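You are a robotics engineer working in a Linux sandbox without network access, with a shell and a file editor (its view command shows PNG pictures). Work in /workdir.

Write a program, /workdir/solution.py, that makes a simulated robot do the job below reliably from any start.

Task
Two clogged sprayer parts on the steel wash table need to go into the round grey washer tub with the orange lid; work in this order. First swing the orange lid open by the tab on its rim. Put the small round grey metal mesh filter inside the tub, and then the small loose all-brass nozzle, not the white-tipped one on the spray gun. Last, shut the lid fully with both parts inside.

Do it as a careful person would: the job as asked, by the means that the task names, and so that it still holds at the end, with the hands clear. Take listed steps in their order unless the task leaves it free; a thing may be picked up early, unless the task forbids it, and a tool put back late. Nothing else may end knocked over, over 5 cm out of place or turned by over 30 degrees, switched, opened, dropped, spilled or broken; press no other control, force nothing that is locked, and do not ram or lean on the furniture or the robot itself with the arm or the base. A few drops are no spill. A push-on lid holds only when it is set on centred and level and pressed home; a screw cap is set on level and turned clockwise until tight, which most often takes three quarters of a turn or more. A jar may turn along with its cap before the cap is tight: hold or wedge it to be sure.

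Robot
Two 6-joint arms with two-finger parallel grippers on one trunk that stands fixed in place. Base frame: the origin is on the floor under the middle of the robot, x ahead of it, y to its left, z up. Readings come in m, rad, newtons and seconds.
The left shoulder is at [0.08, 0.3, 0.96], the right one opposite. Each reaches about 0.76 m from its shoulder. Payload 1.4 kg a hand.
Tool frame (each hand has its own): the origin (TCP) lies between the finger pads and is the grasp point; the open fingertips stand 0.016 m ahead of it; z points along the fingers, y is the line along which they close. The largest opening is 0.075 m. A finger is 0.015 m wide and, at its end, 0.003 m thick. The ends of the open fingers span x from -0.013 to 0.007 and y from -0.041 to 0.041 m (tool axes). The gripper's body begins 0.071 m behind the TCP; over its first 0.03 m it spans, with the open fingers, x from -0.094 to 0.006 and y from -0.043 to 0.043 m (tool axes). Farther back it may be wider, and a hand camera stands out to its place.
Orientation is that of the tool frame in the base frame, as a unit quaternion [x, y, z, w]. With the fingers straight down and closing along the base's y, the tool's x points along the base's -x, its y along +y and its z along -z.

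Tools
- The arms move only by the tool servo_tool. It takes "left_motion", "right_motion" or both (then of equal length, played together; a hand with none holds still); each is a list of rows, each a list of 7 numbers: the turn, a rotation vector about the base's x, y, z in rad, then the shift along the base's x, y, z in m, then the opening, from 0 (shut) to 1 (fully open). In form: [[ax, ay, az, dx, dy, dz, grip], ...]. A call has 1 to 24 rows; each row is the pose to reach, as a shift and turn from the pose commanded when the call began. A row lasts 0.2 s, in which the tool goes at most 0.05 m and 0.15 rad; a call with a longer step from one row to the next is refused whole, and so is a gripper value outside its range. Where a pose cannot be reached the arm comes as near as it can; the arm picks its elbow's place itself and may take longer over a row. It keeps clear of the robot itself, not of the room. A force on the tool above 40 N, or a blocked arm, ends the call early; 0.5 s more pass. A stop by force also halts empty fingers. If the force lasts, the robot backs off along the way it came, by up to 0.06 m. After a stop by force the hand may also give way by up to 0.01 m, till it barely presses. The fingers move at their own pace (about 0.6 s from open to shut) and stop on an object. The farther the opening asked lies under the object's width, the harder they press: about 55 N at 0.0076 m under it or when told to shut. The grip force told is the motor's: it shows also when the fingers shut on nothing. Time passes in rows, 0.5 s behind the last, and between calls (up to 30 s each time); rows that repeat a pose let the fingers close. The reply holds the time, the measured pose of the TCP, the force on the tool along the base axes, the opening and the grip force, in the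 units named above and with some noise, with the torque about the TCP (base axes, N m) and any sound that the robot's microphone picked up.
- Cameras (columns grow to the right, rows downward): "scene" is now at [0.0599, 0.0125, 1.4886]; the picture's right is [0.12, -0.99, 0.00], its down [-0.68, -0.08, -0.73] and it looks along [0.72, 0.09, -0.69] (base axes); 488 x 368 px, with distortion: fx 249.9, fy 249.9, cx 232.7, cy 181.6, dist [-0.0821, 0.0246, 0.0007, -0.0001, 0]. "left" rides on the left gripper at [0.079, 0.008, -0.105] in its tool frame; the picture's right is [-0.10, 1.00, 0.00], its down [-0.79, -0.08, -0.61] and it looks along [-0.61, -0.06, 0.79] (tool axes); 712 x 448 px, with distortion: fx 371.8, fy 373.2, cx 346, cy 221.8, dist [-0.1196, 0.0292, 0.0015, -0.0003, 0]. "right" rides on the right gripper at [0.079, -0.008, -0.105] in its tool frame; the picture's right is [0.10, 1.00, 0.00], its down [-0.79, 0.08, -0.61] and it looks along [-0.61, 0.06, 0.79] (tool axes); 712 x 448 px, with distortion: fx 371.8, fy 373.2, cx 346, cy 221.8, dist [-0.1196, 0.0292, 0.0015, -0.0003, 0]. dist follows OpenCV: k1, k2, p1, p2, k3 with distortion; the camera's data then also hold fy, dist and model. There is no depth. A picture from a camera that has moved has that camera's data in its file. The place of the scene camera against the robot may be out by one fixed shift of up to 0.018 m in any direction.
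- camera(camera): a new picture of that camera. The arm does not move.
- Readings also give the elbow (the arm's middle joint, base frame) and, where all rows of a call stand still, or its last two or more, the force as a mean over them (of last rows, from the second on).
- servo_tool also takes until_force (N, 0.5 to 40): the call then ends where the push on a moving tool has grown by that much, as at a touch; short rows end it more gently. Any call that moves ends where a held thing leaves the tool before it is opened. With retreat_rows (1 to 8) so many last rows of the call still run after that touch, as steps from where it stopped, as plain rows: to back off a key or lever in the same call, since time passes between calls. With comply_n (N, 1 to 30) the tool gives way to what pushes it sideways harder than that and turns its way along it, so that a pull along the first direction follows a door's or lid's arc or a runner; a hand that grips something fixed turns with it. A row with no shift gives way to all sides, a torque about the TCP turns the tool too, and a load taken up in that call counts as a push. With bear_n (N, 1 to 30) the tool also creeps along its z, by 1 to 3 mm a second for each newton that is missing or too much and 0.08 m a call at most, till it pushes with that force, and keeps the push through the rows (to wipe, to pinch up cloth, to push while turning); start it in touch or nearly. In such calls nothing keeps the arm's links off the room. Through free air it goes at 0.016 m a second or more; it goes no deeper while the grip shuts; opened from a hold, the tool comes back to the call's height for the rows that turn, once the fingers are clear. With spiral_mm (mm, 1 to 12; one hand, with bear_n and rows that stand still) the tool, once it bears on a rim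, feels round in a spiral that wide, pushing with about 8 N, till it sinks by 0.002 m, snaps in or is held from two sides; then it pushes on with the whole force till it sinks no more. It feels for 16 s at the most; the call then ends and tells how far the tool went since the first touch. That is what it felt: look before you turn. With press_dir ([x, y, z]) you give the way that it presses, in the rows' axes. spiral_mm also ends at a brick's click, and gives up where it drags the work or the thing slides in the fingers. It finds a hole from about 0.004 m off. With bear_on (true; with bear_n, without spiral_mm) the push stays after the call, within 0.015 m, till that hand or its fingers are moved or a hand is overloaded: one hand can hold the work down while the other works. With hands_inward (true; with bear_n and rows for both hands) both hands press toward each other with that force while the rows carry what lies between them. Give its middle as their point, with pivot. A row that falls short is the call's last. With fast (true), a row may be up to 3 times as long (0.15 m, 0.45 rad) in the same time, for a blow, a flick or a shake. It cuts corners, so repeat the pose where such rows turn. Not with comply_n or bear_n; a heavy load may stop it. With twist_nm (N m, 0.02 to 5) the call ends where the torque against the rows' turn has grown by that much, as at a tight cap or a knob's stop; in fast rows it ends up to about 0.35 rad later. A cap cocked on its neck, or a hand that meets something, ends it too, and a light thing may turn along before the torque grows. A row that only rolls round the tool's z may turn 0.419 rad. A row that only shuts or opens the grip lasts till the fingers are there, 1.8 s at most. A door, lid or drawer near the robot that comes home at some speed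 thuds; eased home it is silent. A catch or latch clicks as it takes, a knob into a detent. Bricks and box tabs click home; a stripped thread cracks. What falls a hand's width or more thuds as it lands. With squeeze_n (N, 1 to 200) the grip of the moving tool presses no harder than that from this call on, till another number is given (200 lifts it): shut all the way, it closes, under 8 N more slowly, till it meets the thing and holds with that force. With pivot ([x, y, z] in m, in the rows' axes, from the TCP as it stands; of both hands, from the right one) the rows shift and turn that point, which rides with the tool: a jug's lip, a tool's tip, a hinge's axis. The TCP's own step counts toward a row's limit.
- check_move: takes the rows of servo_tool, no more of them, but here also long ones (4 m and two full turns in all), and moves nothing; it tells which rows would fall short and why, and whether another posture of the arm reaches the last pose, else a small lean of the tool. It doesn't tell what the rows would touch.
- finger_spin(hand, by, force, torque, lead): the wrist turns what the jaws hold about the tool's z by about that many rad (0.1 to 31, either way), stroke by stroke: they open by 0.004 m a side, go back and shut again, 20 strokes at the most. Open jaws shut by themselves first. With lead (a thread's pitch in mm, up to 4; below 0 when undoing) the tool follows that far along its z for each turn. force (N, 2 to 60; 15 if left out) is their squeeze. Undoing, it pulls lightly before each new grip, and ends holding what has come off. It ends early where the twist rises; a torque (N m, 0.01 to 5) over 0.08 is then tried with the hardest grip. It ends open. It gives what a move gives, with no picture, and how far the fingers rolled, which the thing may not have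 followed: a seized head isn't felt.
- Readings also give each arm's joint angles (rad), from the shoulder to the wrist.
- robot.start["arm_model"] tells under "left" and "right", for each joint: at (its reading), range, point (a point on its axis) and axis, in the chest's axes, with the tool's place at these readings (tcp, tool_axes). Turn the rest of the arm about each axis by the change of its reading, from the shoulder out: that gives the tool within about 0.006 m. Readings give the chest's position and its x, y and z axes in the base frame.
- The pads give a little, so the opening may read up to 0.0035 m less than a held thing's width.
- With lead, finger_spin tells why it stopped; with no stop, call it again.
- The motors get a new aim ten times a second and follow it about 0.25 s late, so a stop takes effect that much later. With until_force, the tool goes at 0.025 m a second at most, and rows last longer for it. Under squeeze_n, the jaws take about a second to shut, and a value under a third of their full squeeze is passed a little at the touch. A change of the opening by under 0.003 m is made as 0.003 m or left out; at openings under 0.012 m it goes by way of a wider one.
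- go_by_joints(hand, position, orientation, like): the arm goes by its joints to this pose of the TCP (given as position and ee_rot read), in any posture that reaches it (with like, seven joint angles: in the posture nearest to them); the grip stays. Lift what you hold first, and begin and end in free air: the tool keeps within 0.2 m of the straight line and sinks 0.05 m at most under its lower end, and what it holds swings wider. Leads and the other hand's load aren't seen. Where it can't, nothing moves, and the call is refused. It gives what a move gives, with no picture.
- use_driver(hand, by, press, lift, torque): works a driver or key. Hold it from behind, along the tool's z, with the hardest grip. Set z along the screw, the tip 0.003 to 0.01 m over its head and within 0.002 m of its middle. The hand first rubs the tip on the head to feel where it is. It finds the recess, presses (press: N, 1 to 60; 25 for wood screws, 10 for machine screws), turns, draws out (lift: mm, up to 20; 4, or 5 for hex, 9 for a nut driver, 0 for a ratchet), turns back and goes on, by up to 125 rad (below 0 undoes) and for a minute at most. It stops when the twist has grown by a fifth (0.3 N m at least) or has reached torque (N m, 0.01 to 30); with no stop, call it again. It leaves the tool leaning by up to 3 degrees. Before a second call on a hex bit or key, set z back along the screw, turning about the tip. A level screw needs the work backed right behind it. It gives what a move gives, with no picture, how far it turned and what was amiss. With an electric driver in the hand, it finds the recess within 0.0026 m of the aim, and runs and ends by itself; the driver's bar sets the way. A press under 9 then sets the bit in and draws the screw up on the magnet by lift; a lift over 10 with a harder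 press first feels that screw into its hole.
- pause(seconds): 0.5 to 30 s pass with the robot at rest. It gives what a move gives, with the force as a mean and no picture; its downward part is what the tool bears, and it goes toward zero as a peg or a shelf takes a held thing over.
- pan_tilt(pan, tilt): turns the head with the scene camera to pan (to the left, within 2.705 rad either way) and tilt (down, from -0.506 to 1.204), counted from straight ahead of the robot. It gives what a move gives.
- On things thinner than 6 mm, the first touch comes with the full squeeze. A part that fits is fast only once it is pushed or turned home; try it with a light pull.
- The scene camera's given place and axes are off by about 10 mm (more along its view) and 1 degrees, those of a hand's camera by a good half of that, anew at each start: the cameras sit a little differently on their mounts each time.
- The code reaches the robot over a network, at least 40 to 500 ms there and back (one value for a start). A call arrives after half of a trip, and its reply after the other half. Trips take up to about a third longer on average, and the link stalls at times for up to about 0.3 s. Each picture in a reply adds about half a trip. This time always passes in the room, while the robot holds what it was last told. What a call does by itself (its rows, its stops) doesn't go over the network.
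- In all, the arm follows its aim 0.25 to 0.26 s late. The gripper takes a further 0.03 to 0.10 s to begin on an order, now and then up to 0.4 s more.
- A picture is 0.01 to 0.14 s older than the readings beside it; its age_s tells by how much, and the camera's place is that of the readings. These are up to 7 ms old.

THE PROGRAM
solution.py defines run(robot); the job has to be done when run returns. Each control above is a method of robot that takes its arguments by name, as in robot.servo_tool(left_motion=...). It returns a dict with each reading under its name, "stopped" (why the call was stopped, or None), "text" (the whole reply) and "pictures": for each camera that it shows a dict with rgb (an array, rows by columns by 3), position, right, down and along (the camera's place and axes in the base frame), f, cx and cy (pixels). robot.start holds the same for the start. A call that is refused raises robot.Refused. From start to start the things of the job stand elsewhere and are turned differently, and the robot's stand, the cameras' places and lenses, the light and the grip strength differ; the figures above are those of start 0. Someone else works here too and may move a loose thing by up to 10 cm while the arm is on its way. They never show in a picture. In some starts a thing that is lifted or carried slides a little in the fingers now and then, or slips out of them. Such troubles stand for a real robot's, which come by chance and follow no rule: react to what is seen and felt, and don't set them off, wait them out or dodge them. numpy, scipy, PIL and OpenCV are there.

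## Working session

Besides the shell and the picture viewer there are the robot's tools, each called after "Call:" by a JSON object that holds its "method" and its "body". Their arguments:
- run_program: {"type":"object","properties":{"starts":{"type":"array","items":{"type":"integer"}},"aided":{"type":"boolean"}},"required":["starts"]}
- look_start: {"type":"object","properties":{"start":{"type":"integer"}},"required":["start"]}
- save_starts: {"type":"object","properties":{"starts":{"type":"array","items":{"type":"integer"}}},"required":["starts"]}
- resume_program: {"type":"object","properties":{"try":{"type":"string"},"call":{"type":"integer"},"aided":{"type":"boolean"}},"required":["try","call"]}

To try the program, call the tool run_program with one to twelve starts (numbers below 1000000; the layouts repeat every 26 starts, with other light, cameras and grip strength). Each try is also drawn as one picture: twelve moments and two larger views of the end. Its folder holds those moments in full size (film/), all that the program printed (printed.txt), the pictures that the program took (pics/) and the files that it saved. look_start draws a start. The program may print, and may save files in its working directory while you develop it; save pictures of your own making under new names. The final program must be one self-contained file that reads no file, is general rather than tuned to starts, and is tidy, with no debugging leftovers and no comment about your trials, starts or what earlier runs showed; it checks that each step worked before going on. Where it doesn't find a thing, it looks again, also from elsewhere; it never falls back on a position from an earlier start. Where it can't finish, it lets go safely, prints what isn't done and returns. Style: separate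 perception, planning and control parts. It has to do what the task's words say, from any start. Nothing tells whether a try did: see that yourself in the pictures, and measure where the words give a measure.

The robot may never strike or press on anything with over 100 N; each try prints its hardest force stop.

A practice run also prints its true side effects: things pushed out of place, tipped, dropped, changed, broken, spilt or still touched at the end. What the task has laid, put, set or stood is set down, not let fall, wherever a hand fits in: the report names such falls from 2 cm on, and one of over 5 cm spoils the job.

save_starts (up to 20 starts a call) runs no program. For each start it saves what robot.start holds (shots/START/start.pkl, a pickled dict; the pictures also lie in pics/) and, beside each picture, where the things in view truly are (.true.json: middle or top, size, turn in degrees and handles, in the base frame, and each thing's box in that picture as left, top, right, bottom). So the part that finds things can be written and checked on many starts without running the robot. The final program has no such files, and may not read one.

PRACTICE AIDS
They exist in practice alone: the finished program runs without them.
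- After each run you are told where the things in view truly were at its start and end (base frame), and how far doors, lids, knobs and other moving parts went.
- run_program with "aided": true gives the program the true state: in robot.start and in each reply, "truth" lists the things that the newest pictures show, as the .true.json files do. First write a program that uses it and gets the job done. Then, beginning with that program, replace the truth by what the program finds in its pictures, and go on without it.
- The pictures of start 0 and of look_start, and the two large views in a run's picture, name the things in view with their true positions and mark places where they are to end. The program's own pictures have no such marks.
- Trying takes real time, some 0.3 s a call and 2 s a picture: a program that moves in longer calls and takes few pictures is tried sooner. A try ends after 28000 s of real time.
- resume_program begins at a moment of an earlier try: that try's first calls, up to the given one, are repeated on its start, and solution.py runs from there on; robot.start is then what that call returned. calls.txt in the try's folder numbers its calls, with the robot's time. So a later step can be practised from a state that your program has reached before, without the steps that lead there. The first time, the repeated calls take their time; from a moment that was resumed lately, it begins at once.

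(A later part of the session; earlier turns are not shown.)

View /workdir/pics/m.png

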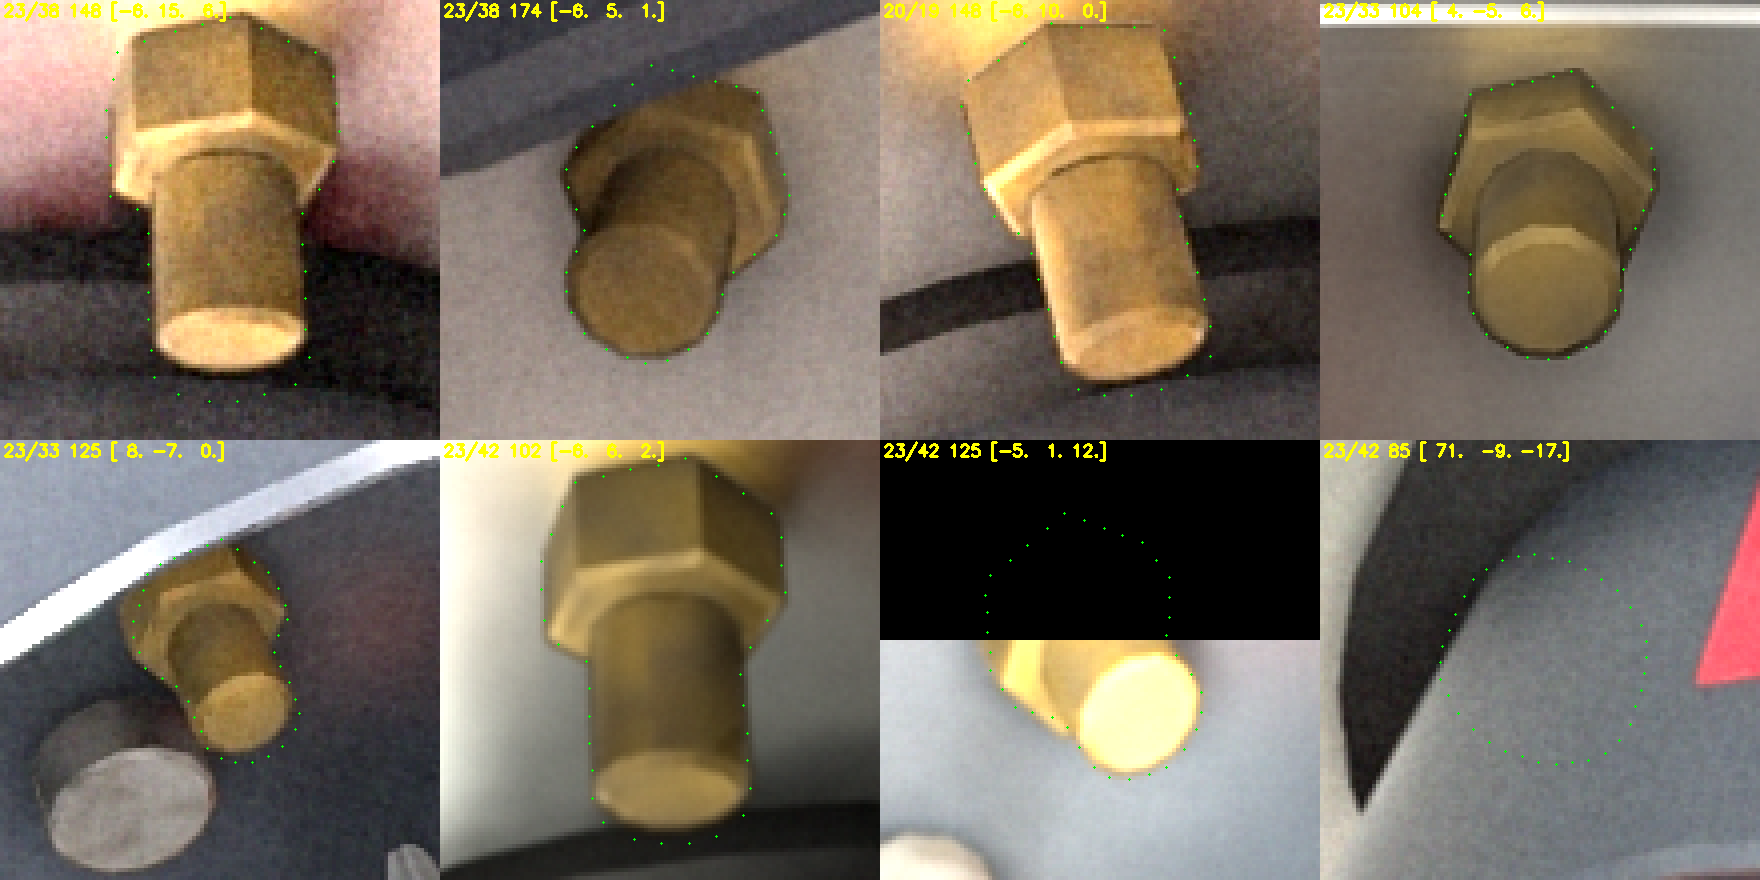

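```bash
cd /workdir && wc -l src/*.py && cat dev/build.sh && cat src/geometry.py
```

```text
   101 src/control.py
   324 src/geometry.py
   600 src/job.py
   186 src/parts.py
   344 src/perception.py
   506 src/planning.py
  2061 total
#!/bin/bash
cd /workdir; cat src/geometry.py src/perception.py src/parts.py src/planning.py src/control.py src/job.py "$@" > solution.py; python3 -c "import solution"
"""Open the washer tub, put the mesh filter and the brass nozzle inside, and shut the lid."""
import itertools
import math

import cv2
import numpy as np
from scipy.ndimage import binary_dilation, binary_opening, binary_propagation, map_coordinates
from scipy.optimize import least_squares, lsq_linear
from scipy.spatial import cKDTree
from scipy.spatial.distance import cdist
from scipy.spatial.transform import Rotation


# ---------------------------------------------------------------------------
# Geometry: the shapes of the robot and of the things
# ---------------------------------------------------------------------------

SIDES = ("left", "right")
UP = np.array([0.0, 0.0, 1.0])
TABLE = 0.80                # height of the table top
JAW = 0.075                 # widest opening of a gripper
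TIP = 0.016                 # fingertips ahead of the TCP
LENS = np.array([0.079, 0.0, -0.105])   # about where a hand's camera is in the tool frame

TUB_FLOOR = 0.812
HINGE = 0.116               # hinge behind the tub's middle
HINGE_Z = 0.914
LID_RADIUS = 0.112
LID_UNDER, LID_TOP = -0.002, 0.008      # faces of the lid, from the hinge's plane
TAB_END = 0.254             # from the hinge
TAB_HALF = 0.022

FINGER = np.array([         # stations along a finger: z, least x, most x, thickness
    [0.016, -0.008, 0.003, 0.003], [0.008, -0.013, 0.007, 0.004], [0.0, -0.017, 0.007, 0.006],
    [-0.010, -0.024, 0.007, 0.008], [-0.020, -0.034, 0.008, 0.012], [-0.030, -0.048, 0.008, 0.016],
    [-0.040, -0.068, 0.009, 0.021], [-0.050, -0.094, 0.009, 0.025], [-0.060, -0.096, 0.009, 0.025]])


def unit(v):
    v = np.asarray(v, float)
    return v / np.linalg.norm(v, axis=-1, keepdims=True)


def turn(rotvec):
    return Rotation.from_rotvec(rotvec).as_matrix()


def rotvec_of(matrix):
    return Rotation.from_matrix(matrix).as_rotvec()


def wrap(angle):
    return (angle + np.pi) % (2 * np.pi) - np.pi


def gap(*excess):
    """Distance to a body, from how far a point lies beyond each of its perpendicular bounds."""
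    return np.sqrt(sum(np.maximum(e, 0) ** 2 for e in excess))


def finger_balls(stations=FINGER):
    """Balls (x, y, z, radius) that fill one finger whose pad lies in the plane y = 0."""
    balls = []
    for z, low, high, thick in stations:
        r = thick / 2
        count = max(int((high - low) / max(thick, 0.008)) + 1, 2)
        balls += [(x, r, min(z, TIP - r), r) for x in np.linspace(low + r, high - r, count)]
    return np.array(balls)


def hand_balls(side, width):
    """Balls in the tool frame for the +y finger, the -y finger and the rest of a hand."""
    finger = finger_balls() + [0, width / 2, 0, 0]
    rails = [(x, y, -0.073, 0.014) for x in np.linspace(-0.082, -0.006, 4) for y in np.linspace(-0.036, 0.036, 4)]
    motor = [(-0.044, 0, z, 0.032) for z in (-0.105, -0.13, -0.155, -0.18)] + [(-0.082, 0, -0.097, 0.019)]
    stalk = [(x, 0, -0.12, 0.009) for x in (0.0, 0.02, 0.04, 0.06)]
    lens = [(0.086, 0.008 if side == "left" else -0.008, -0.115, 0.021)]
    return finger, finger * [1, -1, 1, 1], np.vstack([rails, motor, stalk, lens])


class Arm:
    """Kinematics of one arm, from the robot's own arm model."""

    JOINTS = [0, 1, 3, 4, 5, 6]
    STIFFNESS = np.array([80.0, 80.0, 80.0, 10.0, 10.0, 10.0])

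    def __init__(self, start, side):
        model = start["arm_model"][side]
        chest = np.array(start["chest position"], float)
        axes = np.array(start["chest axes"], float).T
        self.side = side
        self.at = np.array(model["at"], float)[self.JOINTS]
        self.limits = np.array(model["range"], float)[self.JOINTS]
        self.points = np.array(model["point"], float)[self.JOINTS] @ axes.T + chest
        self.axes = unit(np.array(model["axis"], float)[self.JOINTS] @ axes.T)
        self.tcp = axes @ np.array(model["tcp"], float) + chest
        self.tool = Rotation.from_matrix(axes @ np.array(model["tool_axes"], float).T).as_matrix()
        roll_axis = self.axes[5]
        self.wrist = self.points[5] + roll_axis * ((self.points[4] - self.points[5]) @ roll_axis)
        self.wrist_in_tool = self.tool.T @ (self.wrist - self.tcp)
        radial = np.cross(self.axes[1], UP)
        self.heading = math.atan2(radial[1], radial[0])
        flat = [complex((p - self.points[0]) @ radial, p[2]) for p in (*self.points[1:4], self.wrist)]
        self.shoulder_flat = flat[0]
        self.links = np.diff(flat)
        self.signs = np.sign([self.axes[0][2], 1, 1, 1,
                              np.cross(self.axes[4], self.tool[:, 2]) @ self.axes[1],
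                              roll_axis @ self.tool[:, 2]])
        self.swing_at = math.asin(self.tool[:, 2] @ self.axes[1])
        self.pitch_at = np.angle(complex(self.tool[:, 2] @ radial, self.tool[2, 2]))
        self.roll_at = math.atan2(self.tool[:, 0] @ self.axes[1], self.tool[:, 1] @ self.axes[1])
        self.link_balls = self._link_balls()

    def _link_balls(self):
        def row(a, b, count, radius):
            return np.c_[np.linspace(a, b, count), np.full(count, radius)]
        elbow, pitch = self.points[2:4]
        crook = elbow + 0.06 * np.cross(unit(pitch - elbow), self.axes[1])
        out = self.axes[4] * np.sign(self.axes[4] @ np.cross(self.wrist - pitch, self.axes[1]))
        return {2: row(crook, pitch, 7, 0.037),
                3: np.vstack([row(self.wrist + 0.055 * out, self.wrist + 0.078 * out, 2, 0.036),
                              row(pitch, self.wrist + 0.05 * out, 3, 0.034)])}

    def frames(self, q):
        """Turn and shift of every link against its place in the model, for joint rows q."""
        q = np.atleast_2d(q)
        rot = np.broadcast_to(np.eye(3), (len(q), 3, 3))
        shift = np.zeros((len(q), 3))
        out = []
        for j in range(6):
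            skew = np.cross(np.eye(3), self.axes[j])
            angle = (q[:, j] - self.at[j])[:, None, None]
            step = np.eye(3) + np.sin(angle) * skew + (1 - np.cos(angle)) * (skew @ skew)
            shift = shift + np.einsum("nij,nj->ni", rot, self.points[j] - step @ self.points[j])
            rot = rot @ step
            out.append((rot, shift))
        return out

    def forward(self, q):
        rot, shift = self.frames(q)[5]
        pos, rot = rot @ self.tcp + shift, rot @ self.tool
        return (pos[0], rot[0]) if np.ndim(q) == 1 else (pos, rot)

    def inverse(self, pos, rot):
        """Joint rows for tool poses, and how far (rad) each stays from a limit; below 0 is out of reach."""
        single = np.ndim(pos) == 1 and np.ndim(rot) == 2
        rot = np.reshape(rot, (-1, 3, 3))
        wrist = np.reshape(pos, (-1, 3)) + rot @ self.wrist_in_tool
        rot = np.broadcast_to(rot, (len(wrist), 3, 3))
        rel = wrist - self.points[0]
        heading = np.arctan2(rel[:, 1], rel[:, 0])
        radial = np.stack([np.cos(heading), np.sin(heading), 0 * heading], 1)
        side = np.einsum("ni,nij->nj", np.cross(UP, radial), rot)
        swing = np.arcsin(np.clip(side[:, 2], -1, 1))
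        pitch = np.arctan2(rot[:, 2, 2], np.einsum("ni,ni->n", rot[:, :, 2], radial))
        tip = wrap(pitch - self.pitch_at)
        span = (np.hypot(rel[:, 0], rel[:, 1]) + 1j * wrist[:, 2]
                - self.links[2] * np.exp(1j * tip) - self.shoulder_flat)
        a, b = np.abs(self.links[:2])
        cosine = (np.abs(span) ** 2 - a * a - b * b) / (2 * a * b)
        bend = np.arccos(np.clip(cosine, -1, 1))
        upper = np.angle(span) + np.arctan2(b * np.sin(bend), a + b * np.cos(bend))
        d_upper = wrap(upper - np.angle(self.links[0]))
        d_fore = wrap(upper - bend - np.angle(self.links[1]))
        roll = np.arctan2(side[:, 0], side[:, 1])
        q = self.at + self.signs * np.stack([
            wrap(heading - self.heading), -d_upper, d_upper - d_fore, d_fore - tip,
            swing - self.swing_at, wrap(roll - self.roll_at)], 1)
        slack = np.minimum(q - self.limits[:, 0], self.limits[:, 1] - q).min(1)
        slack = np.minimum(slack, np.minimum(bend / 2 - 0.05, 3 * (1 - cosine)))
        return (q[0], slack[0]) if single else (q, slack)

    def jacobian(self, q):
        """Tool speed (shift, then turn) for each joint's speed."""
        tcp = self.forward(q)[0]
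        columns = []
        for (rot, shift), point, axis in zip(self.frames(q), self.points, self.axes):
            axis = rot[0] @ axis
            columns.append(np.r_[np.cross(axis, tcp - rot[0] @ point - shift[0]), axis])
        return np.array(columns).T

    def balls(self, q, hand):
        """Middles (rows, balls, 3) and radii of the given hand balls, then of the wrist and forearm."""
        frames = self.frames(q)
        on_hand = np.c_[hand[:, :3] @ self.tool.T + self.tcp, hand[:, 3]]
        groups = [(5, on_hand), *self.link_balls.items()]
        middles = [b[:, :3] @ frames[link][0].transpose(0, 2, 1) + frames[link][1][:, None] for link, b in groups]
        return np.concatenate(middles, 1).astype(np.float32), np.concatenate([b[:, 3] for _, b in groups])


class Tub:
    """Where the tub stands. The lid's axes run from the hinge to the tab, along the hinge, and out of its top."""

    def __init__(self, x, y, heading):
        self.middle, self.heading = np.array([x, y, 0.0]), heading
        self.axes = turn(UP * heading)
        self.pivot = self.middle - HINGE * self.axes[:, 0] + HINGE_Z * UP
        self.wide = math.radians(90 + 2.5 * math.cos(heading))     # how far the lid is to open and stay in reach

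    def lid_axes(self, angle):
        return self.axes @ turn([0, -angle, 0])

    def to_lid(self, points, angle):
        return (points - self.pivot.astype(points.dtype)) @ self.lid_axes(angle).astype(points.dtype)

    def from_lid(self, points, angle):
        return np.asarray(points) @ self.lid_axes(angle).T + self.pivot

    @staticmethod
    def outline_gap(s, b):
        """Distance from the lid's outline, in its plane."""
        disc = np.hypot(s - HINGE, b) - LID_RADIUS
        return np.minimum(gap(disc), gap(s - TAB_END, HINGE - s, np.abs(b) - TAB_HALF))

    def body_gap(self, points):
        a, b, z = np.moveaxis((points - self.middle.astype(points.dtype)) @ self.axes.astype(points.dtype), -1, 0)
        r = np.hypot(a, b)
        wall = gap(np.abs(r - 0.1015 - 0.06 * (z - 0.81)) - 0.003, z - 0.912)
        foot = np.minimum(gap(r - 0.117, z - TUB_FLOOR), gap(np.abs(r - 0.108) - 0.009, z - 0.818))
        block = gap(np.abs(a + 0.114) - 0.009, np.abs(b) - 0.03, np.abs(z - 0.897) - 0.016)
        return np.minimum(np.minimum(wall, foot), block)

    def lid_gaps(self, points, angle):
        """Distances to the lid's plate, and to the wheel under it and the crank on it."""
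        s, b, h = np.moveaxis(self.to_lid(points, angle), -1, 0)
        r = np.hypot(s - HINGE, b)
        plate = gap(self.outline_gap(s, b), LID_UNDER - h, h - LID_TOP)
        wheel = np.minimum(gap(r - 0.06, np.abs(h + 0.075) - 0.01), gap(r - 0.009, -0.085 - h, h))
        crank = np.minimum(gap(np.abs(s - HINGE) - 0.014, -0.014 - b, b - 0.08, -h, h - 0.026),
                           gap(np.hypot(s - HINGE, b - 0.068) - 0.010, -h, h - 0.072))
        return plate, np.minimum(wheel, crank)

    def hides(self, points, eye, angle, plate=True):
        """Which points lie behind the tub or its lid."""
        sight = points[:, None] + unit(eye - points)[:, None] * np.arange(0.012, 0.45 if plate else 0.2, 0.005)[:, None]
        gaps = [self.body_gap(sight), *self.lid_gaps(sight, angle)[0 if plate else 1:]]
        before_eye = np.linalg.norm(sight - points[:, None], axis=2) < np.linalg.norm(eye - points, axis=1)[:, None]
        return np.any((np.minimum.reduce(gaps) < 0.001) & before_eye, 1)

    def screens(self, place, eyes, angle):
        """From which eyes the tub hides some of a small part that stands beside it."""
        near_side = place + 0.02 * unit((self.middle - place) * [1, 1, 0])
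        return self.hides(np.tile(near_side, (len(eyes), 1)), eyes, angle)


class Room:
    """Everything that the arms have to keep clear of."""

    CLUTTER = 0.04          # the tools that lie on the table are lower than this

    def __init__(self, tub, foamer):
        self.tub = tub
        self.foamer = foamer

    def fixed_gap(self, points, bare=None):
        """Distance to all but the lid. Round the point bare, only the table itself counts below."""
        x, y, z = np.moveaxis(points, -1, 0)
        open_table = np.hypot(x - float(self.tub.middle[0]), y - float(self.tub.middle[1])) < 0.16
        if bare is not None:
            open_table |= np.hypot(x - float(bare[0]), y - float(bare[1])) < 0.09
        below = z - TABLE - np.where(open_table, np.float32(0), np.float32(self.CLUTTER))
        dx, dy = x - float(self.foamer[0]), y - float(self.foamer[1])
        r = np.hypot(dx, dy)
        bottle = np.minimum(gap(r - 0.074, z - 1.0), gap(r - 0.03, z - 1.15))
        head = gap(np.abs(dx) - 0.025, np.abs(dy) - 0.125, z - 1.07, 0.92 - z)
        back = np.minimum(0.07 - dx, gap(-0.09 - dx, dy + 0.15, z - 0.98))
        shelf = gap(-0.10 - dx, 1.3 - z)
        trunk = np.minimum(gap(x - 0.16, np.abs(y) - 0.16, z - 0.97), gap(x - 0.1, np.abs(y) - 0.1))
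        return np.minimum.reduce([below, bottle, head, back, shelf, trunk, self.tub.body_gap(points)])

    def gaps(self, points, angle, bare=None):
        """Distances to the lid's plate, and to everything else."""
        plate, fittings = self.tub.lid_gaps(points, angle)
        return plate, np.minimum(fittings, self.fixed_gap(points, bare))


def prism(sides, *rings):
    """Points on the rings (radius, z) of a convex piece; two of its flat sides face along x."""
    bearing = (np.arange(sides) + 0.5) * 2 * np.pi / sides
    return np.vstack([np.c_[r * np.cos(bearing), r * np.sin(bearing), 0 * bearing + z] for r, z in rings])


class Part:
    """A small part, made of convex pieces about its middle; z is its axis.

    Its colour is bounded in logarithms: brightness against the table, yellowness and redness.
    When it has toppled, its axis leans by topple and its middle lies at the height lying."""

    def __init__(self, name, pieces, colour, spins, topple, lying, grip_radius, grip_depth):
        self.name, self.pieces, self.colour = name, pieces, np.array(colour)
        self.spins, self.lying, self.grip_radius, self.grip_depth = spins, lying, grip_radius, grip_depth
        self.radius = max(np.hypot(*piece[:, :2].T).max() for piece in pieces)
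        self.height = 2 * max(piece[:, 2].max() for piece in pieces)
        yaws = np.arange(0, np.pi * len(pieces), np.pi / 6)
        self.stances = [np.eye(3)] + [turn(UP * yaw) @ turn([0, topple, 0]) for yaw in yaws]

    @staticmethod
    def upright(stance):
        return stance[2, 2] > 0.7

    def variants(self, stance, span):
        """Stances that look a little different from this one; a span of 1 fills the gaps between the part's stances."""
        turns = self.spins if self.upright(stance) else np.linspace(-0.2, 0.2, 5)
        return [turn(UP * span * angle) @ stance for angle in turns]

    def half_height(self, stance):
        return self.height / 2 if self.upright(stance) else self.lying

    def unlikeliness(self, stance):
        """What is taken off a sighting's score: a squat part seldom comes to rest on its side."""
        return 0.1 * (self.height < 2 * self.radius and not self.upright(stance))

    def overhang(self, stance):
        """How far the part's foot is to lie below the fingertips that hold it."""
        return self.height - self.grip_depth if self.upright(stance) else 0.004


FILTER = Part("mesh filter", [prism(16, (0.0147, -0.008), (0.0159, -0.0068), (0.0159, 0.0068), (0.0147, 0.008))],
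              colour=[(-0.7, 0.25), (-0.06, 0.07), (-0.04, 0.06)], spins=[0.0], topple=np.pi / 2, lying=0.0155,
              grip_radius=0.0156, grip_depth=0.012)
NOZZLE = Part("brass nozzle", [prism(6, (0.012, -0.017), (0.013, -0.016), (0.013, -0.006), (0.012, -0.005)),
                               prism(16, (0.008, -0.005), (0.008, 0.016), (0.007, 0.017))],
              colour=[(-1.0, 0.3), (0.32, 0.54), (0.06, 0.24)], spins=np.linspace(-0.42, 0.42, 5), topple=1.73,
              lying=0.0105, grip_radius=0.008, grip_depth=0.016)
```

```bash
cd /workdir && cat src/parts.py
```

```text
CELL = 0.04
CELL_SPOTS = box_grid([CELL / 2, CELL / 2, 0], [21, 21, 1])


class Sighting:
    """A part as one picture shows it: its middle, the turn of its axes, how well it fits, and what it stands on."""

    def __init__(self, middle, stance, score, floor):
        self.middle, self.stance, self.score, self.floor = middle, stance, score, floor


class PartFinder:
    """Lays a part's silhouette on a picture: it has a dark rim, its own colour inside, and smooth ground round it."""

    POINTS = 36

    def __init__(self, camera, part, blockers, farthest):
        self.camera, self.part, self.farthest = camera, part, farthest
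        r, g, b = np.moveaxis(np.log(camera.picture["rgb"].astype(np.float32) + 12), -1, 0)
        covered = np.zeros(r.shape, np.float32)
        depths = (blockers[:, :3] - camera.place) @ camera.axes[:, 2]
        for (u, v), radius, depth in zip(camera.pixels(blockers[:, :3]), blockers[:, 3], depths):
            if depth > 0.02:
                cv2.circle(covered, (int(u), int(v)), int(radius * camera.focal[0] / depth), 1.0, -1)
        covered = cv2.morphologyEx(covered, cv2.MORPH_CLOSE, np.ones((11, 11), np.uint8))
        colours = np.dstack([(r + g + b) / 3, (r + g) / 2 - b, r - g])
        greys = colours[(np.abs(colours[..., 1:]).max(2) < 0.22) & (colours[..., 0] > 4.2) & (r < 5.55)]
        self.layers = np.dstack([colours - (np.median(greys, 0) if len(greys) else [4.2, 0, 0]), covered]).astype(np.float32)
        self.blurred = {}

    def silhouette(self, middle, stance):
        """Points along the silhouette, as pixels from the middle's, and their outward normals."""
        centre = self.camera.pixels(middle)
        pieces = [self.camera.pixels(piece @ stance.T + middle) - centre for piece in self.part.pieces]
        zoom = 60 / max(np.abs(piece).max() for piece in pieces)
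        mask = np.zeros((129, 129), np.uint8)
        for piece in pieces:
            cv2.fillConvexPoly(mask, cv2.convexHull(np.round(piece * zoom + 64).astype(np.int32)), 1)
        rim = max(cv2.findContours(mask, cv2.RETR_EXTERNAL, cv2.CHAIN_APPROX_NONE)[0], key=len)[:, 0] - 64.0
        marks = np.arange(self.POINTS) * len(rim) // self.POINTS
        along = unit(rim[(marks + 4) % len(rim)] - rim[marks - 4])
        return rim[marks] / zoom, along[:, ::-1] * [-1, 1]

    def scores(self, centres, rim, normals, reach, floor):
        """The fit, up to about 1, of a silhouette at these pixels; the rim is probed reach pixels to each side."""
        blur = round(reach * 1.6) / 4
        if blur not in self.blurred:
            self.blurred[blur] = cv2.GaussianBlur(self.layers, (0, 0), blur)
        probes = np.concatenate([rim + k * reach * normals for k in (-1, 0, 1, 2.2)] + [0.4 * rim], -2)
        values = cv2.remap(self.blurred[blur], (centres[:, None] + probes).astype(np.float32), None,
                           cv2.INTER_LINEAR, borderValue=(0, 0, 0, 1))
        inner, on, outer, ground, core = np.split(values, 5, axis=1)
        seen = np.maximum(inner[..., 3], ground[..., 3]) < 0.05

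        def mean(x, scale):
            return np.sum(seen * x / (np.abs(x) + scale), 1) / np.maximum(seen.sum(1), 0.75 * self.POINTS)
        dark_rim = (inner + outer)[..., 0] / 2 - on[..., 0]
        if self.part.colour[1, 0] > 0:
            edge = mean(dark_rim + (inner - outer)[..., 1], 0.09)
        else:
            edge = mean(dark_rim, 0.03) if floor == TABLE else mean((inner - outer)[..., 0], 0.12)
        rough = np.maximum(np.abs(ground - outer)[..., :2] - 0.08, 0).sum(-1)
        light = core[..., 0].mean(1, keepdims=True)
        core[..., 0] = light - np.clip(ground[..., 0].mean(1, keepdims=True), 0, np.maximum(light, 0))
        odd = np.maximum(self.part.colour[:, 0] - core[..., :3], 0) + np.maximum(core[..., :3] - self.part.colour[:, 1], 0)
        return edge - 0.5 * mean(rough, 0.2) - mean(odd @ [floor == TABLE, 1, 1], 0.15)

    def size(self, middle):
        """The part's radius in pixels."""
        return self.part.radius * self.camera.focal[0] / ((middle - self.camera.place) @ self.camera.axes[:, 2])

    def shows(self, places):
        """Which places are near, in the picture with room for the part, and not behind a hand."""
        pixels = self.camera.pixels(places)
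        covered = cv2.dilate(self.layers[..., 3], np.ones((35, 35), np.uint8))
        return self.near(places) & self.camera.shows(pixels, 22) & (sample(covered, pixels) < 0.05)

    def near(self, places):
        return np.linalg.norm(places - self.camera.place, axis=1) < self.farthest

    def search(self, cells, stances, hides, count):
        """The best sightings in square cells of a floor, leaving out the places that hides tells are hidden."""
        cells = cells[self.near(cells) & self.camera.shows(self.camera.pixels(cells), -60) & (self.size(cells) > 2.5)]
        found = [sighting for stance, cell in itertools.product(stances, cells) for sighting in self.scan(cell, stance)]
        found = sorted(found, key=lambda sighting: -sighting.score)[:20 * count]
        found = [s for s in found if not hides(s.middle[None], self.camera.place)[0]][:4 * count]
        best = sorted(map(self.refine, found), key=lambda sighting: -sighting.score)
        return [s for k, s in enumerate(best) if all(np.linalg.norm(s.middle - o.middle) > 0.025 for o in best[:k])][:count]

    def scan(self, cell, stance):
        """The best rough fits in one cell. From near by, an error in the camera's height changes the part's size."""
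        middle, eye = cell + self.part.half_height(stance) * UP, self.camera.place
        spots, size = middle + CELL_SPOTS, self.size(middle)
        rim, normals = self.silhouette(middle, stance)
        rims = rim * (self.size(spots) / size)[:, None, None]
        for scale in 1.1 ** np.arange(-2, 3) if np.linalg.norm(middle - eye) < 0.25 else [1.0]:
            scores = self.scores(self.camera.pixels(spots), scale * rims, normals, max(1.3, 0.2 * size), cell[2])
            yield Sighting(eye + (spots[np.argmax(scores)] - eye) / scale, stance, scores.max(), cell[2])

    def refine(self, sighting):
        """Fits the place in the picture, and weighs the distance told by size against that told by the floor."""
        middle, stance, floor, eye = sighting.middle, sighting.stance, sighting.floor, self.camera.place
        size = self.size(middle)
        for reach, span, stretch, twist in ((0.15, 0.2, 0.08, 1.0), (0.08, 0.06, 0.025, 0.3)):
            centres = self.camera.pixels(middle) + box_grid([max(span * size, 0.7)] * 2, [13, 13])

            def fit(stance, scale):
                rim, normals = self.silhouette(middle, stance)
                return self.scores(centres, rim * scale - 0.6 * normals, normals, max(1.3, reach * size), floor)
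            scale = 1.0
            if size > 10:
                stance = max(self.part.variants(stance, twist), key=lambda variant: fit(variant, 1.0).max())
                scale = max(1 + np.linspace(-stretch, stretch, 9), key=lambda scale: fit(stance, scale).max())
            table = fit(stance, scale)
            middle = eye + self.camera.rays(centres[np.argmax(table)])[0] * np.linalg.norm(middle - eye) / scale
        ray, by_size = unit(middle - eye), np.linalg.norm(middle - eye)
        by_floor = (floor + self.part.half_height(stance) - eye[2]) / min(ray[2], -0.05)
        doubts = np.array([0.7 * by_size / size, max(0.004 / abs(ray[2]), 0.5 * abs(by_size - by_floor))])
        distance = np.average([by_size, by_floor], weights=doubts ** -2)
        score = table.max() - self.part.unlikeliness(stance) - min(3 * math.log(by_size / by_floor) ** 2, 0.2)
        return Sighting(eye + distance * ray, stance, score, floor)

    def clutter(self, sighting):
        """Places near a part where the picture shows sharp edges, which the bare steel has not."""
        layers = cv2.GaussianBlur(self.layers, (0, 0), 1.5)
        sharp = np.abs(layers - cv2.GaussianBlur(layers, (0, 0), 4))[..., :2].max(2) > 0.045
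        places = sighting.middle * [1, 1, 0] + box_grid([0.08, 0.08, 0], [54, 54, 1]) + (sighting.floor + 0.01) * UP
        pixels = self.camera.pixels(places)
        apart = np.linalg.norm(pixels - self.camera.pixels(sighting.middle), axis=1) / self.size(sighting.middle)
        covered = sample(cv2.dilate(layers[..., 3], np.ones((17, 17), np.uint8)), pixels) > 0.05
        return places[self.camera.shows(pixels) & (sample(sharp.astype(float), pixels) > 0.5) & ~covered & (apart > 2)]


def cells_round(middle, radius, floor):
    """Middles of the search cells that cover a disc."""
    count = int(radius / CELL + 0.5)
    cells = box_grid([count * CELL, count * CELL, 0], [2 * count + 1, 2 * count + 1, 1])
    return cells[np.linalg.norm(cells, axis=1) < radius + CELL / 2] + np.r_[middle[:2], floor]


class Odds:
    """How likely a part is to be in each cell of the table and of the tub's floor."""

    def __init__(self, tub, edge):
        table = box_grid([4 * CELL, 14 * CELL, 0], [9, 29, 1]) + [edge + 4.5 * CELL, 0, TABLE]
        apart = np.linalg.norm((table - tub.middle)[:, :2], axis=1)
        in_tub = cells_round(tub.middle, 0.07, TUB_FLOOR)
        self.cells = np.vstack([table[apart > 0.11], in_tub])
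        self.weights = np.r_[np.exp(-(apart[apart > 0.11] / 0.3) ** 2), np.full(len(in_tub), 0.1)]

    def nearness(self, place, spread):
        return np.exp(-0.5 * np.sum((self.cells - place)[:, :2] ** 2, 1) / spread ** 2)

    def expect(self, place, spread):
        self.weights += 20 * self.nearness(place, spread)

    def favour(self, sighting):
        self.weights *= 1 + 60 * max(sighting.score - 0.25, 0) * self.nearness(sighting.middle, CELL / 2)

    def rule_out(self, seen):
        """Takes in a fruitless look at the likeliest cell, which showed these cells."""
        self.weights[np.argmax(self.weights)] *= 0.3
        self.weights[seen] *= 0.05


def find_table_edge(camera):
    """How far ahead the table begins: the last line across the picture that is sharp all along."""
    light = cv2.GaussianBlur(np.log(camera.picture["rgb"].astype(np.float32).mean(2) + 12), (0, 0), 0.8)
    ahead = np.arange(0.22, 0.55, 0.002)
    x, y = np.meshgrid(ahead, np.linspace(-0.4, 0.4, 81), indexing="ij")
    profile = sample(light, camera.pixels(np.stack([x, y, 0 * x + TABLE], -1)))
    step = np.median(profile[3:] - profile[:-3], 1)
    return float(ahead[np.nonzero(step >= 0.6 * step.max())[0][-1]])


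def find_foamer(camera):
    """Where the pump bottle behind the tub stands, by its green collar and the green cap above it."""
    r, g, b = np.moveaxis(camera.picture["rgb"].astype(np.float32) + 12, -1, 0)
    green = cv2.GaussianBlur(np.clip(np.log(g / np.maximum(r, b)) / 0.25, 0, 1), (0, 0), 2.5)
    places = box_grid([0.25, 0.4], [101, 161]) + [0.85, 0]
    collar, cap = (sample(green, camera.pixels(np.c_[places, np.full(len(places), z)] + [dx, 0, 0]))
                   for dx, z in ((-0.02, 1.003), (0.0, 1.122)))
    score = collar * cap
    return np.average(places, 0, score ** 4) if score.max() > 0.1 else None
```

```bash
cd /workdir && cat src/control.py && sed -n 1,330p src/job.py
```

```text
# ---------------------------------------------------------------------------
# Control: leading the arms through planned postures
# ---------------------------------------------------------------------------

class Rig:
    """Sends paths to the servo and keeps track of where each hand was told to be.

    Postures are true ones: the belief turns them into motor readings, and a trim makes up for sag."""

    WEIGHTS = np.array([1.0, 1.0, 1.0, 0.06, 0.06, 0.06])
    GENTLE, FIRM = 30, 200      # limits of the squeeze; the second lifts it

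    def __init__(self, robot, arms, belief):
        self.robot, self.arms, self.belief = robot, arms, belief
        self.reading = robot.start
        self.aims = {side: self.read_pose(side) for side in SIDES}
        self.grips = {side: 1.0 for side in SIDES}
        self.trims = {side: np.zeros(6) for side in SIDES}
        self.clicks = 0

    def read_pose(self, side):
        return (np.array(self.reading[side + "_position"], float),
                Rotation.from_quat(self.reading[side + "_ee_rot"]).as_matrix())

    def joints(self, side):
        return self.belief.true_joints(side, np.array(self.reading[side + "_joint angles"], float)[Arm.JOINTS])

    def pose(self, side):
        return self.arms[side].forward(self.joints(side))

    def width(self, side):
        return float(self.reading[side + "_width"])

    def aim_for(self, side, q):
        return self.arms[side].forward(self.belief.read_joints(side, q) + self.trims[side])

    def send(self, side, poses, **options):
        """Plays tool poses as rows; tells whether they ran to their end."""
        for first in range(0, len(poses), 24):
            batch = poses[first:first + 24]
            pos, rot = self.aims[side]
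            rows = [[*rotvec_of(r @ rot.T).tolist(), *(p - pos).tolist(), self.grips[side]] for p, r in batch]
            self.reading = self.robot.servo_tool(**{side + "_motion": rows}, **options)
            self.clicks += sum(line.startswith("heard") and "click" in line for line in self.reading["text"].split("\n"))
            if self.reading["stopped"]:
                self.aims = {s: self.read_pose(s) for s in SIDES}
                return False
            self.aims[side] = batch[-1]
        return True

    def rows(self, side, path, step, start=None):
        """Poses at most step metres apart, from the present aim through the postures of path."""
        arm, start = self.arms[side], start or self.aims[side]
        motors = [self.belief.read_joints(side, q) + self.trims[side] for q in path]
        pos, rot = arm.forward(densify([arm.inverse(*start)[0], *motors], 0.004))
        pos[0], rot[0] = start
        turns = np.linalg.norm(rotvec_of(rot[1:] @ rot[:-1].transpose(0, 2, 1)), axis=1)
        gone = np.r_[0, np.cumsum(np.maximum(np.linalg.norm(np.diff(pos, axis=0), axis=1), turns * 0.32))]
        marks = np.searchsorted(gone, np.linspace(0, gone[-1], int(gone[-1] / step) + 2)[1:]).clip(1, len(pos) - 1)
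        marks[-1] = len(pos) - 1
        return [(pos[k], rot[k]) for k in marks]

    def follow(self, side, path, step=0.04, **options):
        return self.send(side, self.rows(side, path, step), **options)

    def error(self, side, q):
        """The shift and the turn that take the hand to a posture, the turn counted at a finger's length."""
        (pos, rot), (goal, goal_rot) = self.pose(side), self.arms[side].forward(q)
        return np.r_[goal - pos, rotvec_of(goal_rot @ rot.T)] * self.WEIGHTS

    def miss(self, side, q):
        return float(np.linalg.norm(self.error(side, q)))

    def learn(self, side, q, gain=0.8, effort=1.0):
        """Trims the aim by what the hand falls short of a posture; effort bounds how hard that can press.

        The step is damped, as a stretched arm can't make up for an error along its length."""
        speed = self.arms[side].jacobian(self.joints(side)) * self.WEIGHTS[:, None]
        limit, trim = effort * np.array([0.04, 0.06, 0.07, 0.13, 0.12, 0.09]), self.trims[side]
        step = lsq_linear(np.vstack([speed, 0.015 * np.eye(6)]), np.r_[gain * self.error(side, q), np.zeros(6)],
                          (-limit - trim, limit - trim), method="bvls").x
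        self.trims[side] = trim + step

    def settle(self, side, q, tolerance=0.002, tries=3):
        """Goes to a near posture and trims the aim until the readings agree with it."""
        self.follow(side, [q], 0.015)
        for _ in range(tries):
            if self.miss(side, q) <= tolerance:
                break
            self.learn(side, q)
            self.follow(side, [q], 0.015)
        return self.miss(side, q)

    def set_grip(self, side, width, squeeze=GENTLE):
        self.grips[side] = float(np.clip(width / JAW, 0, 1))
        self.send(side, [self.aims[side]], squeeze_n=squeeze)

    def picture(self, camera):
        return self.robot.camera(camera=camera)["pictures"][camera]


# ---------------------------------------------------------------------------
# The job
# ---------------------------------------------------------------------------

class Setback(Exception):
    """A step went wrong; a fresh look and another try may mend it."""


class Worker:
    """Moving about and looking: what all steps of the job share."""

    def __init__(self, robot):
        self.robot = robot
        self.arms = {side: Arm(robot.start, side) for side in SIDES}
        self.belief = Belief(self.arms)
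        self.rig = Rig(robot, self.arms, self.belief)
        self.foamer = self.edge = None
        self.parked = set()
        self.loads = {}

    @property
    def room(self):
        return Room(self.belief.tub, self.foamer)

    @property
    def free_arms(self):
        return {side: arm for side, arm in self.arms.items() if side not in self.loads}

    def reach(self, side, width=None):
        width = self.rig.width(side) if width is None else width
        return Reach(self.arms[side], self.room, self.belief.angle, width, self.loads.get(side))

    def rest_posture(self, side):
        out = 1 if side == "left" else -1
        rot = turn(UP * out * 0.27) @ turn([0, -0.9, 0]) @ np.diag([-1.0, 1.0, -1.0])
        return self.arms[side].inverse(np.array([0.42, out * 0.40, 1.10]), rot)[0]

    def move(self, side, path, step=0.04):
        if not self.rig.follow(side, path, step):
            raise Setback("the %s arm was stopped: %s" % (side, self.rig.reading["stopped"]))

    def fly(self, side, goal):
        """Takes a hand out of any tight place, and through free air to a posture."""
        self.withdraw(side)
        reach = self.reach(side)
        path = reach.route(self.rig.joints(side), goal)
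        if path is None:
            raise Setback("there is no free way for the %s arm" % side)
        self.parked.discard(side)
        self.rig.trims[side] = np.zeros(6)
        self.move(side, path[1:], np.clip(np.percentile(reach.clearance(densify(path)), 20), 0.015, 0.04))

    def travel(self, side, goal):
        self.park("left" if side == "right" else "right")
        self.fly(side, goal)

    def park(self, side):
        if side not in self.parked:
            self.fly(side, self.rest_posture(side))
            self.parked.add(side)

    def park_both(self):
        for side in SIDES:
            self.park(side)

    def withdraw(self, side):
        reach, q = self.reach(side), self.rig.joints(side)
        if reach.clearance(q)[0] < 0.012:
            self.move(side, reach.escape(q, 0.5 * UP - self.rig.pose(side)[1][:, 2])[1:], 0.015)

    def blockers(self, camera):
        """Balls for those parts of the arms that may hide something from a camera."""
        balls = []
        for side in SIDES:
            hand = np.vstack(hand_balls(side, self.rig.width(side)))
            own = side == camera
            middles, radii = self.arms[side].balls(self.rig.joints(side), hand)
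            shown = np.nonzero(hand[:, 2] > -0.09)[0] if own else slice(None)
            balls.append(np.c_[middles[0], radii + (0.003 if own else 0.012)][shown])
        return np.vstack(balls)

    def snapshot(self, camera):
        return self.belief.camera(camera, self.rig.picture(camera))[0]

    def see_lid(self, camera):
        return self.belief.observe_lid(camera, self.rig.picture(camera), self.blockers(camera))

    def confirm_lid(self, side):
        """Makes sure, by a hand's camera or else by the head's, that the tub hasn't been moved."""
        if not self.see_lid(side) and self.see_lid("scene") is False:
            raise Setback("the lid is not where it was")

    def raise_hands(self):
        """Lifts both hands, and learns from the fingers in their pictures how the cameras are mounted."""
        for side in SIDES:
            pos, rot = self.rig.pose(side)
            self.rig.follow(side, [self.arms[side].inverse(pos + 0.06 * UP, rot)[0], self.rest_posture(side)])
            self.parked.add(side)
            pos, rot = self.rig.read_pose(side)
            given = Camera(self.rig.picture(side))
            lens, axes = rot.T @ (given.place - pos), rot.T @ given.axes
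            views = [Camera(picture, lens, axes) for picture in (self.robot.start["pictures"][side], given.picture)]
            self.belief.mounts[side] = (lens, axes, lens_shift(views, self.rig.width(side)))

    def get_ready(self):
        """Finds the tub and the things round it, and learns the errors of the arms and the cameras."""
        self.raise_hands()
        for pan, tilt in ((0.0, 0.78), (0.3, 0.7), (-0.3, 0.7), (0.0, 0.95)):
            self.robot.pan_tilt(pan=pan, tilt=tilt)
            picture = self.rig.picture("scene")
            if self.belief.find_tub(picture, self.blockers("scene")) and self.see_furniture(picture):
                break
        else:
            raise Setback("the tub and the pump bottle behind it weren't found")
        for side in SIDES:
            self.survey_lid(side, 2)
        self.see_furniture(picture)

    def see_furniture(self, picture):
        camera = self.belief.camera("scene", picture)[0]
        foamer = find_foamer(camera)
        if foamer is not None:
            self.foamer, self.edge = foamer, find_table_edge(camera)
        return foamer is not None

    def regroup(self):
        """Clears the view and finds the tub anew."""
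        self.park_both()
        self.belief.doubt(place=0.003, heading=0.02, angle=0.03)
        if self.see_lid("scene"):
            return
        self.belief.expect_angle(self.belief.angle, 0.5)
        if not self.belief.find_tub(self.rig.picture("scene"), self.blockers("scene")):
            if not any(self.survey_lid(side) for side in SIDES):
                raise Setback("the tub wasn't found")

    def view_of(self, side, places, odds, distance, unlike):
        return plan_view(self.reach(side, JAW), self.belief.mounts[side], self.rig.joints(side),
                         places, odds, distance, unlike)

    def survey_lid(self, side, views=1):
        """Looks at the whole lid with a hand's camera; tells whether it was found."""
        tried, found = [], 0
        while found < views and len(tried) < views + 2:
            middle = self.belief.tub.from_lid([[HINGE + 0.01, 0, 0]], self.belief.angle)
            q = self.view_of(side, middle, np.ones(1), 0.32, tried)[1]
            if q is None:
                break
            self.travel(side, q)
            tried.append(q)
            found += bool(self.see_lid(side))
        return found > 0


class TubWork:
    """Turning the tub where its tab points away from the robot, out of good reach, and turning it back."""

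    def __init__(self, worker, lid):
        self.worker, self.rig, self.belief, self.lid = worker, worker.rig, worker.belief, lid
        self.home = None            # where the tub stood, once it has been touched

    def present(self):
        tub = self.belief.tub
        if self.home is None and abs(wrap(tub.heading)) > math.radians(60):
            return
        self.home = home = self.home or tub
        x, y = home.middle[:2]
        nearer = np.clip(x - max(0.545, self.worker.edge + 0.13), 0, 0.035)
        sideways = math.radians(79 if y < 0.015 else -79)
        self.bring(Tub(x - nearer, y, home.heading - wrap(home.heading) + sideways), 0.03, 0.25)

    def restore(self):
        if self.home:
            self.bring(self.home, 0.02, 0.15)
            self.lid.seat()

    def bring(self, goal, distance, angle):
        """Turns the tub, stroke by stroke, till it is within a distance and an angle of a goal."""
        for _ in range(5):
            tub = self.belief.tub
            if np.linalg.norm(tub.middle - goal.middle) < distance and abs(wrap(tub.heading - goal.heading)) < angle:
                return
            self.stroke(Tub(*goal.middle[:2], tub.heading + wrap(goal.heading - tub.heading)))
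        raise Setback("the tub didn't follow the hand")

    def approach(self, grip):
        """Puts the open fingers round the hinge block; returns the tub as it was seen on the way."""
        worker, rig, side = self.worker, self.rig, grip.arm.side
        rig.set_grip(side, JAW)
        worker.travel(side, grip.lookout(self.belief.tub))
        worker.confirm_lid(side)
        tub = self.belief.tub
        rig.settle(side, grip.joints(tub, grip.STAND_OFF))
        rig.settle(side, grip.joints(tub, 0.02))
        free = rig.trims[side].copy()
        if rig.settle(side, grip.joints(tub), tries=2) > 0.009:
            rig.trims[side] = free
            rig.follow(side, [grip.joints(tub, grip.STAND_OFF)], 0.015)
            raise Setback("a finger ran into the tub's hinge block")
        return tub

    def stroke(self, goal):
        worker, rig = self.worker, self.rig
        plan = plan_turn(worker.arms, worker.room, goal)
        if plan is None:
            raise Setback("the tub's hinge block is out of reach")
        grip, tubs = plan
        side = grip.arm.side
        start = self.approach(grip)
        unloaded, tub = rig.trims[side].copy(), start
        rig.set_grip(side, 0.0, squeeze=rig.FIRM)
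        for place in tubs[1:] + 3 * tubs[-1:]:
            q = grip.joints(place)
            if rig.width(side) < 0.05 or rig.miss(side, q) < 0.004 or not rig.follow(side, [q], 0.012):
                break
            tub = place
            rig.learn(side, q, 0.7, effort=2.5)
        rig.trims[side] = unloaded
        rig.follow(side, [rig.joints(side)], 0.015)
        rig.set_grip(side, JAW)
        self.belief.mean[:3] = np.r_[tub.middle[:2], tub.heading]
        self.belief.doubt(place=0.015, heading=0.12)
        pos, rot = rig.pose(side)
        worker.move(side, [grip.arm.inverse(pos - grip.STAND_OFF * rot[:, 2], rot)[0]], 0.015)
        worker.see_lid("scene")
        worker.regroup()


class LidWork:
    """Opening and shutting the lid."""

    AJAR = math.radians(2.5)
    HALF = math.radians(55)

    def __init__(self, worker):
        self.worker, self.rig, self.belief = worker, worker.rig, worker.belief

    def open(self):
        if self.belief.angle < 0.05:
            self.unlatch()
        for _ in range(4):
            if self.belief.angle > self.belief.tub.wide - 0.06:
                return
            self.swing(self.belief.tub.wide)
        raise Setback("the lid opened only %.0f degrees" % math.degrees(self.belief.angle))

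    def swing(self, goal):
        poses = self.plan(goal)
        self.leave(poses[-1], self.stroke(poses))

    def shut(self):
        self.rig.clicks = 0
        for _ in range(4):
            self.push_down((10, 15, 20, 25, 30))
            if self.rig.clicks and self.belief.angle < 0.06:
                return
        raise Setback("the lid's catch didn't click")

    def seat(self):
        """Presses the shut lid down once more, after a pinch on its hinge has lifted it against the catch."""
        self.rig.clicks = 0
        self.push_down((10,))
        if self.belief.angle > 0.03:
            self.shut()

    def push_down(self, forces):
        poses = self.plan(self.AJAR)
        unloaded = self.stroke(poses)
        if poses[-1].angle < self.AJAR + 0.01:
            self.press(poses[-1], forces)
        self.leave(poses[-1], unloaded)

    def plan(self, goal):
        start = self.belief.angle if goal > self.AJAR else max(self.belief.angle, self.AJAR + 0.05)
        poses = plan_stroke(self.worker.free_arms, self.worker.room, start, goal)
        if not poses:
            raise Setback("no finger can get at the lid")
        return poses

    def unlatch(self):
        pose = plan_flick(self.worker.free_arms, self.worker.room)
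        if pose is None:
            raise Setback("no finger can get under the tab")
        self.approach(pose, RUN_UP)
        for height in (0.075, 0.095, 0.115, 0.135):
            self.flick(pose, height)
            if self.belief.angle > 0.05:
                return
        raise Setback("the lid's catch didn't let go")

    def way_out(self, pose, off):
        """Postures from just off a touch of the lid out into free air."""
        tub, touch = self.belief.tub, pose.touch
        away = 0.3 * touch.face * tub.lid_axes(pose.angle)[:, 2] + 0.4 * UP - pose.pose(tub)[1][:, 2]
        return self.worker.reach(touch.arm.side, touch.width).escape(pose.joints(tub, off), away)

    def approach(self, pose, off):
        """Brings a finger to just off the lid, guided by the hand's camera."""
        side = pose.touch.arm.side
        self.worker.withdraw(side)
        self.rig.set_grip(side, pose.touch.width)
        self.worker.travel(side, self.way_out(pose, off)[-1])
        self.worker.confirm_lid(side)
        way = self.way_out(pose, off)
        self.rig.settle(side, way[-1], 0.003)
        self.worker.move(side, way[-2::-1], 0.012)
        self.worker.confirm_lid(side)
        self.rig.settle(side, pose.joints(self.belief.tub, off))

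    def flick(self, pose, height):
        """Strikes up under the tab: the tub is too light to stay put under a slow pull against the catch."""
        side, tub = pose.touch.arm.side, self.belief.tub
        self.rig.settle(side, pose.joints(tub, RUN_UP))
        pos, rot = self.rig.aims[side]
        self.rig.send(side, [(pos + height * UP - 0.1 * height * tub.axes[:, 0], rot)], fast=True)
        self.rig.follow(side, [pose.joints(tub, RUN_UP)], 0.015)
        self.belief.doubt(place=0.004, heading=0.03)
        self.belief.expect_angle(0.05, 0.15)
        if not any([self.worker.see_lid("scene"), self.worker.see_lid(side)]):
            raise Setback("the lid was lost from sight")

    def stroke(self, poses):
        """Pushes the lid along its arc, making up for what the soft arm gives way; returns the arm's trim unloaded."""
        side = poses[0].touch.arm.side
        self.approach(poses[0], 0.012)
        unloaded = self.rig.trims[side].copy()
        tub = self.belief.tub
        for a, b in zip(poses, poses[1:]):
```

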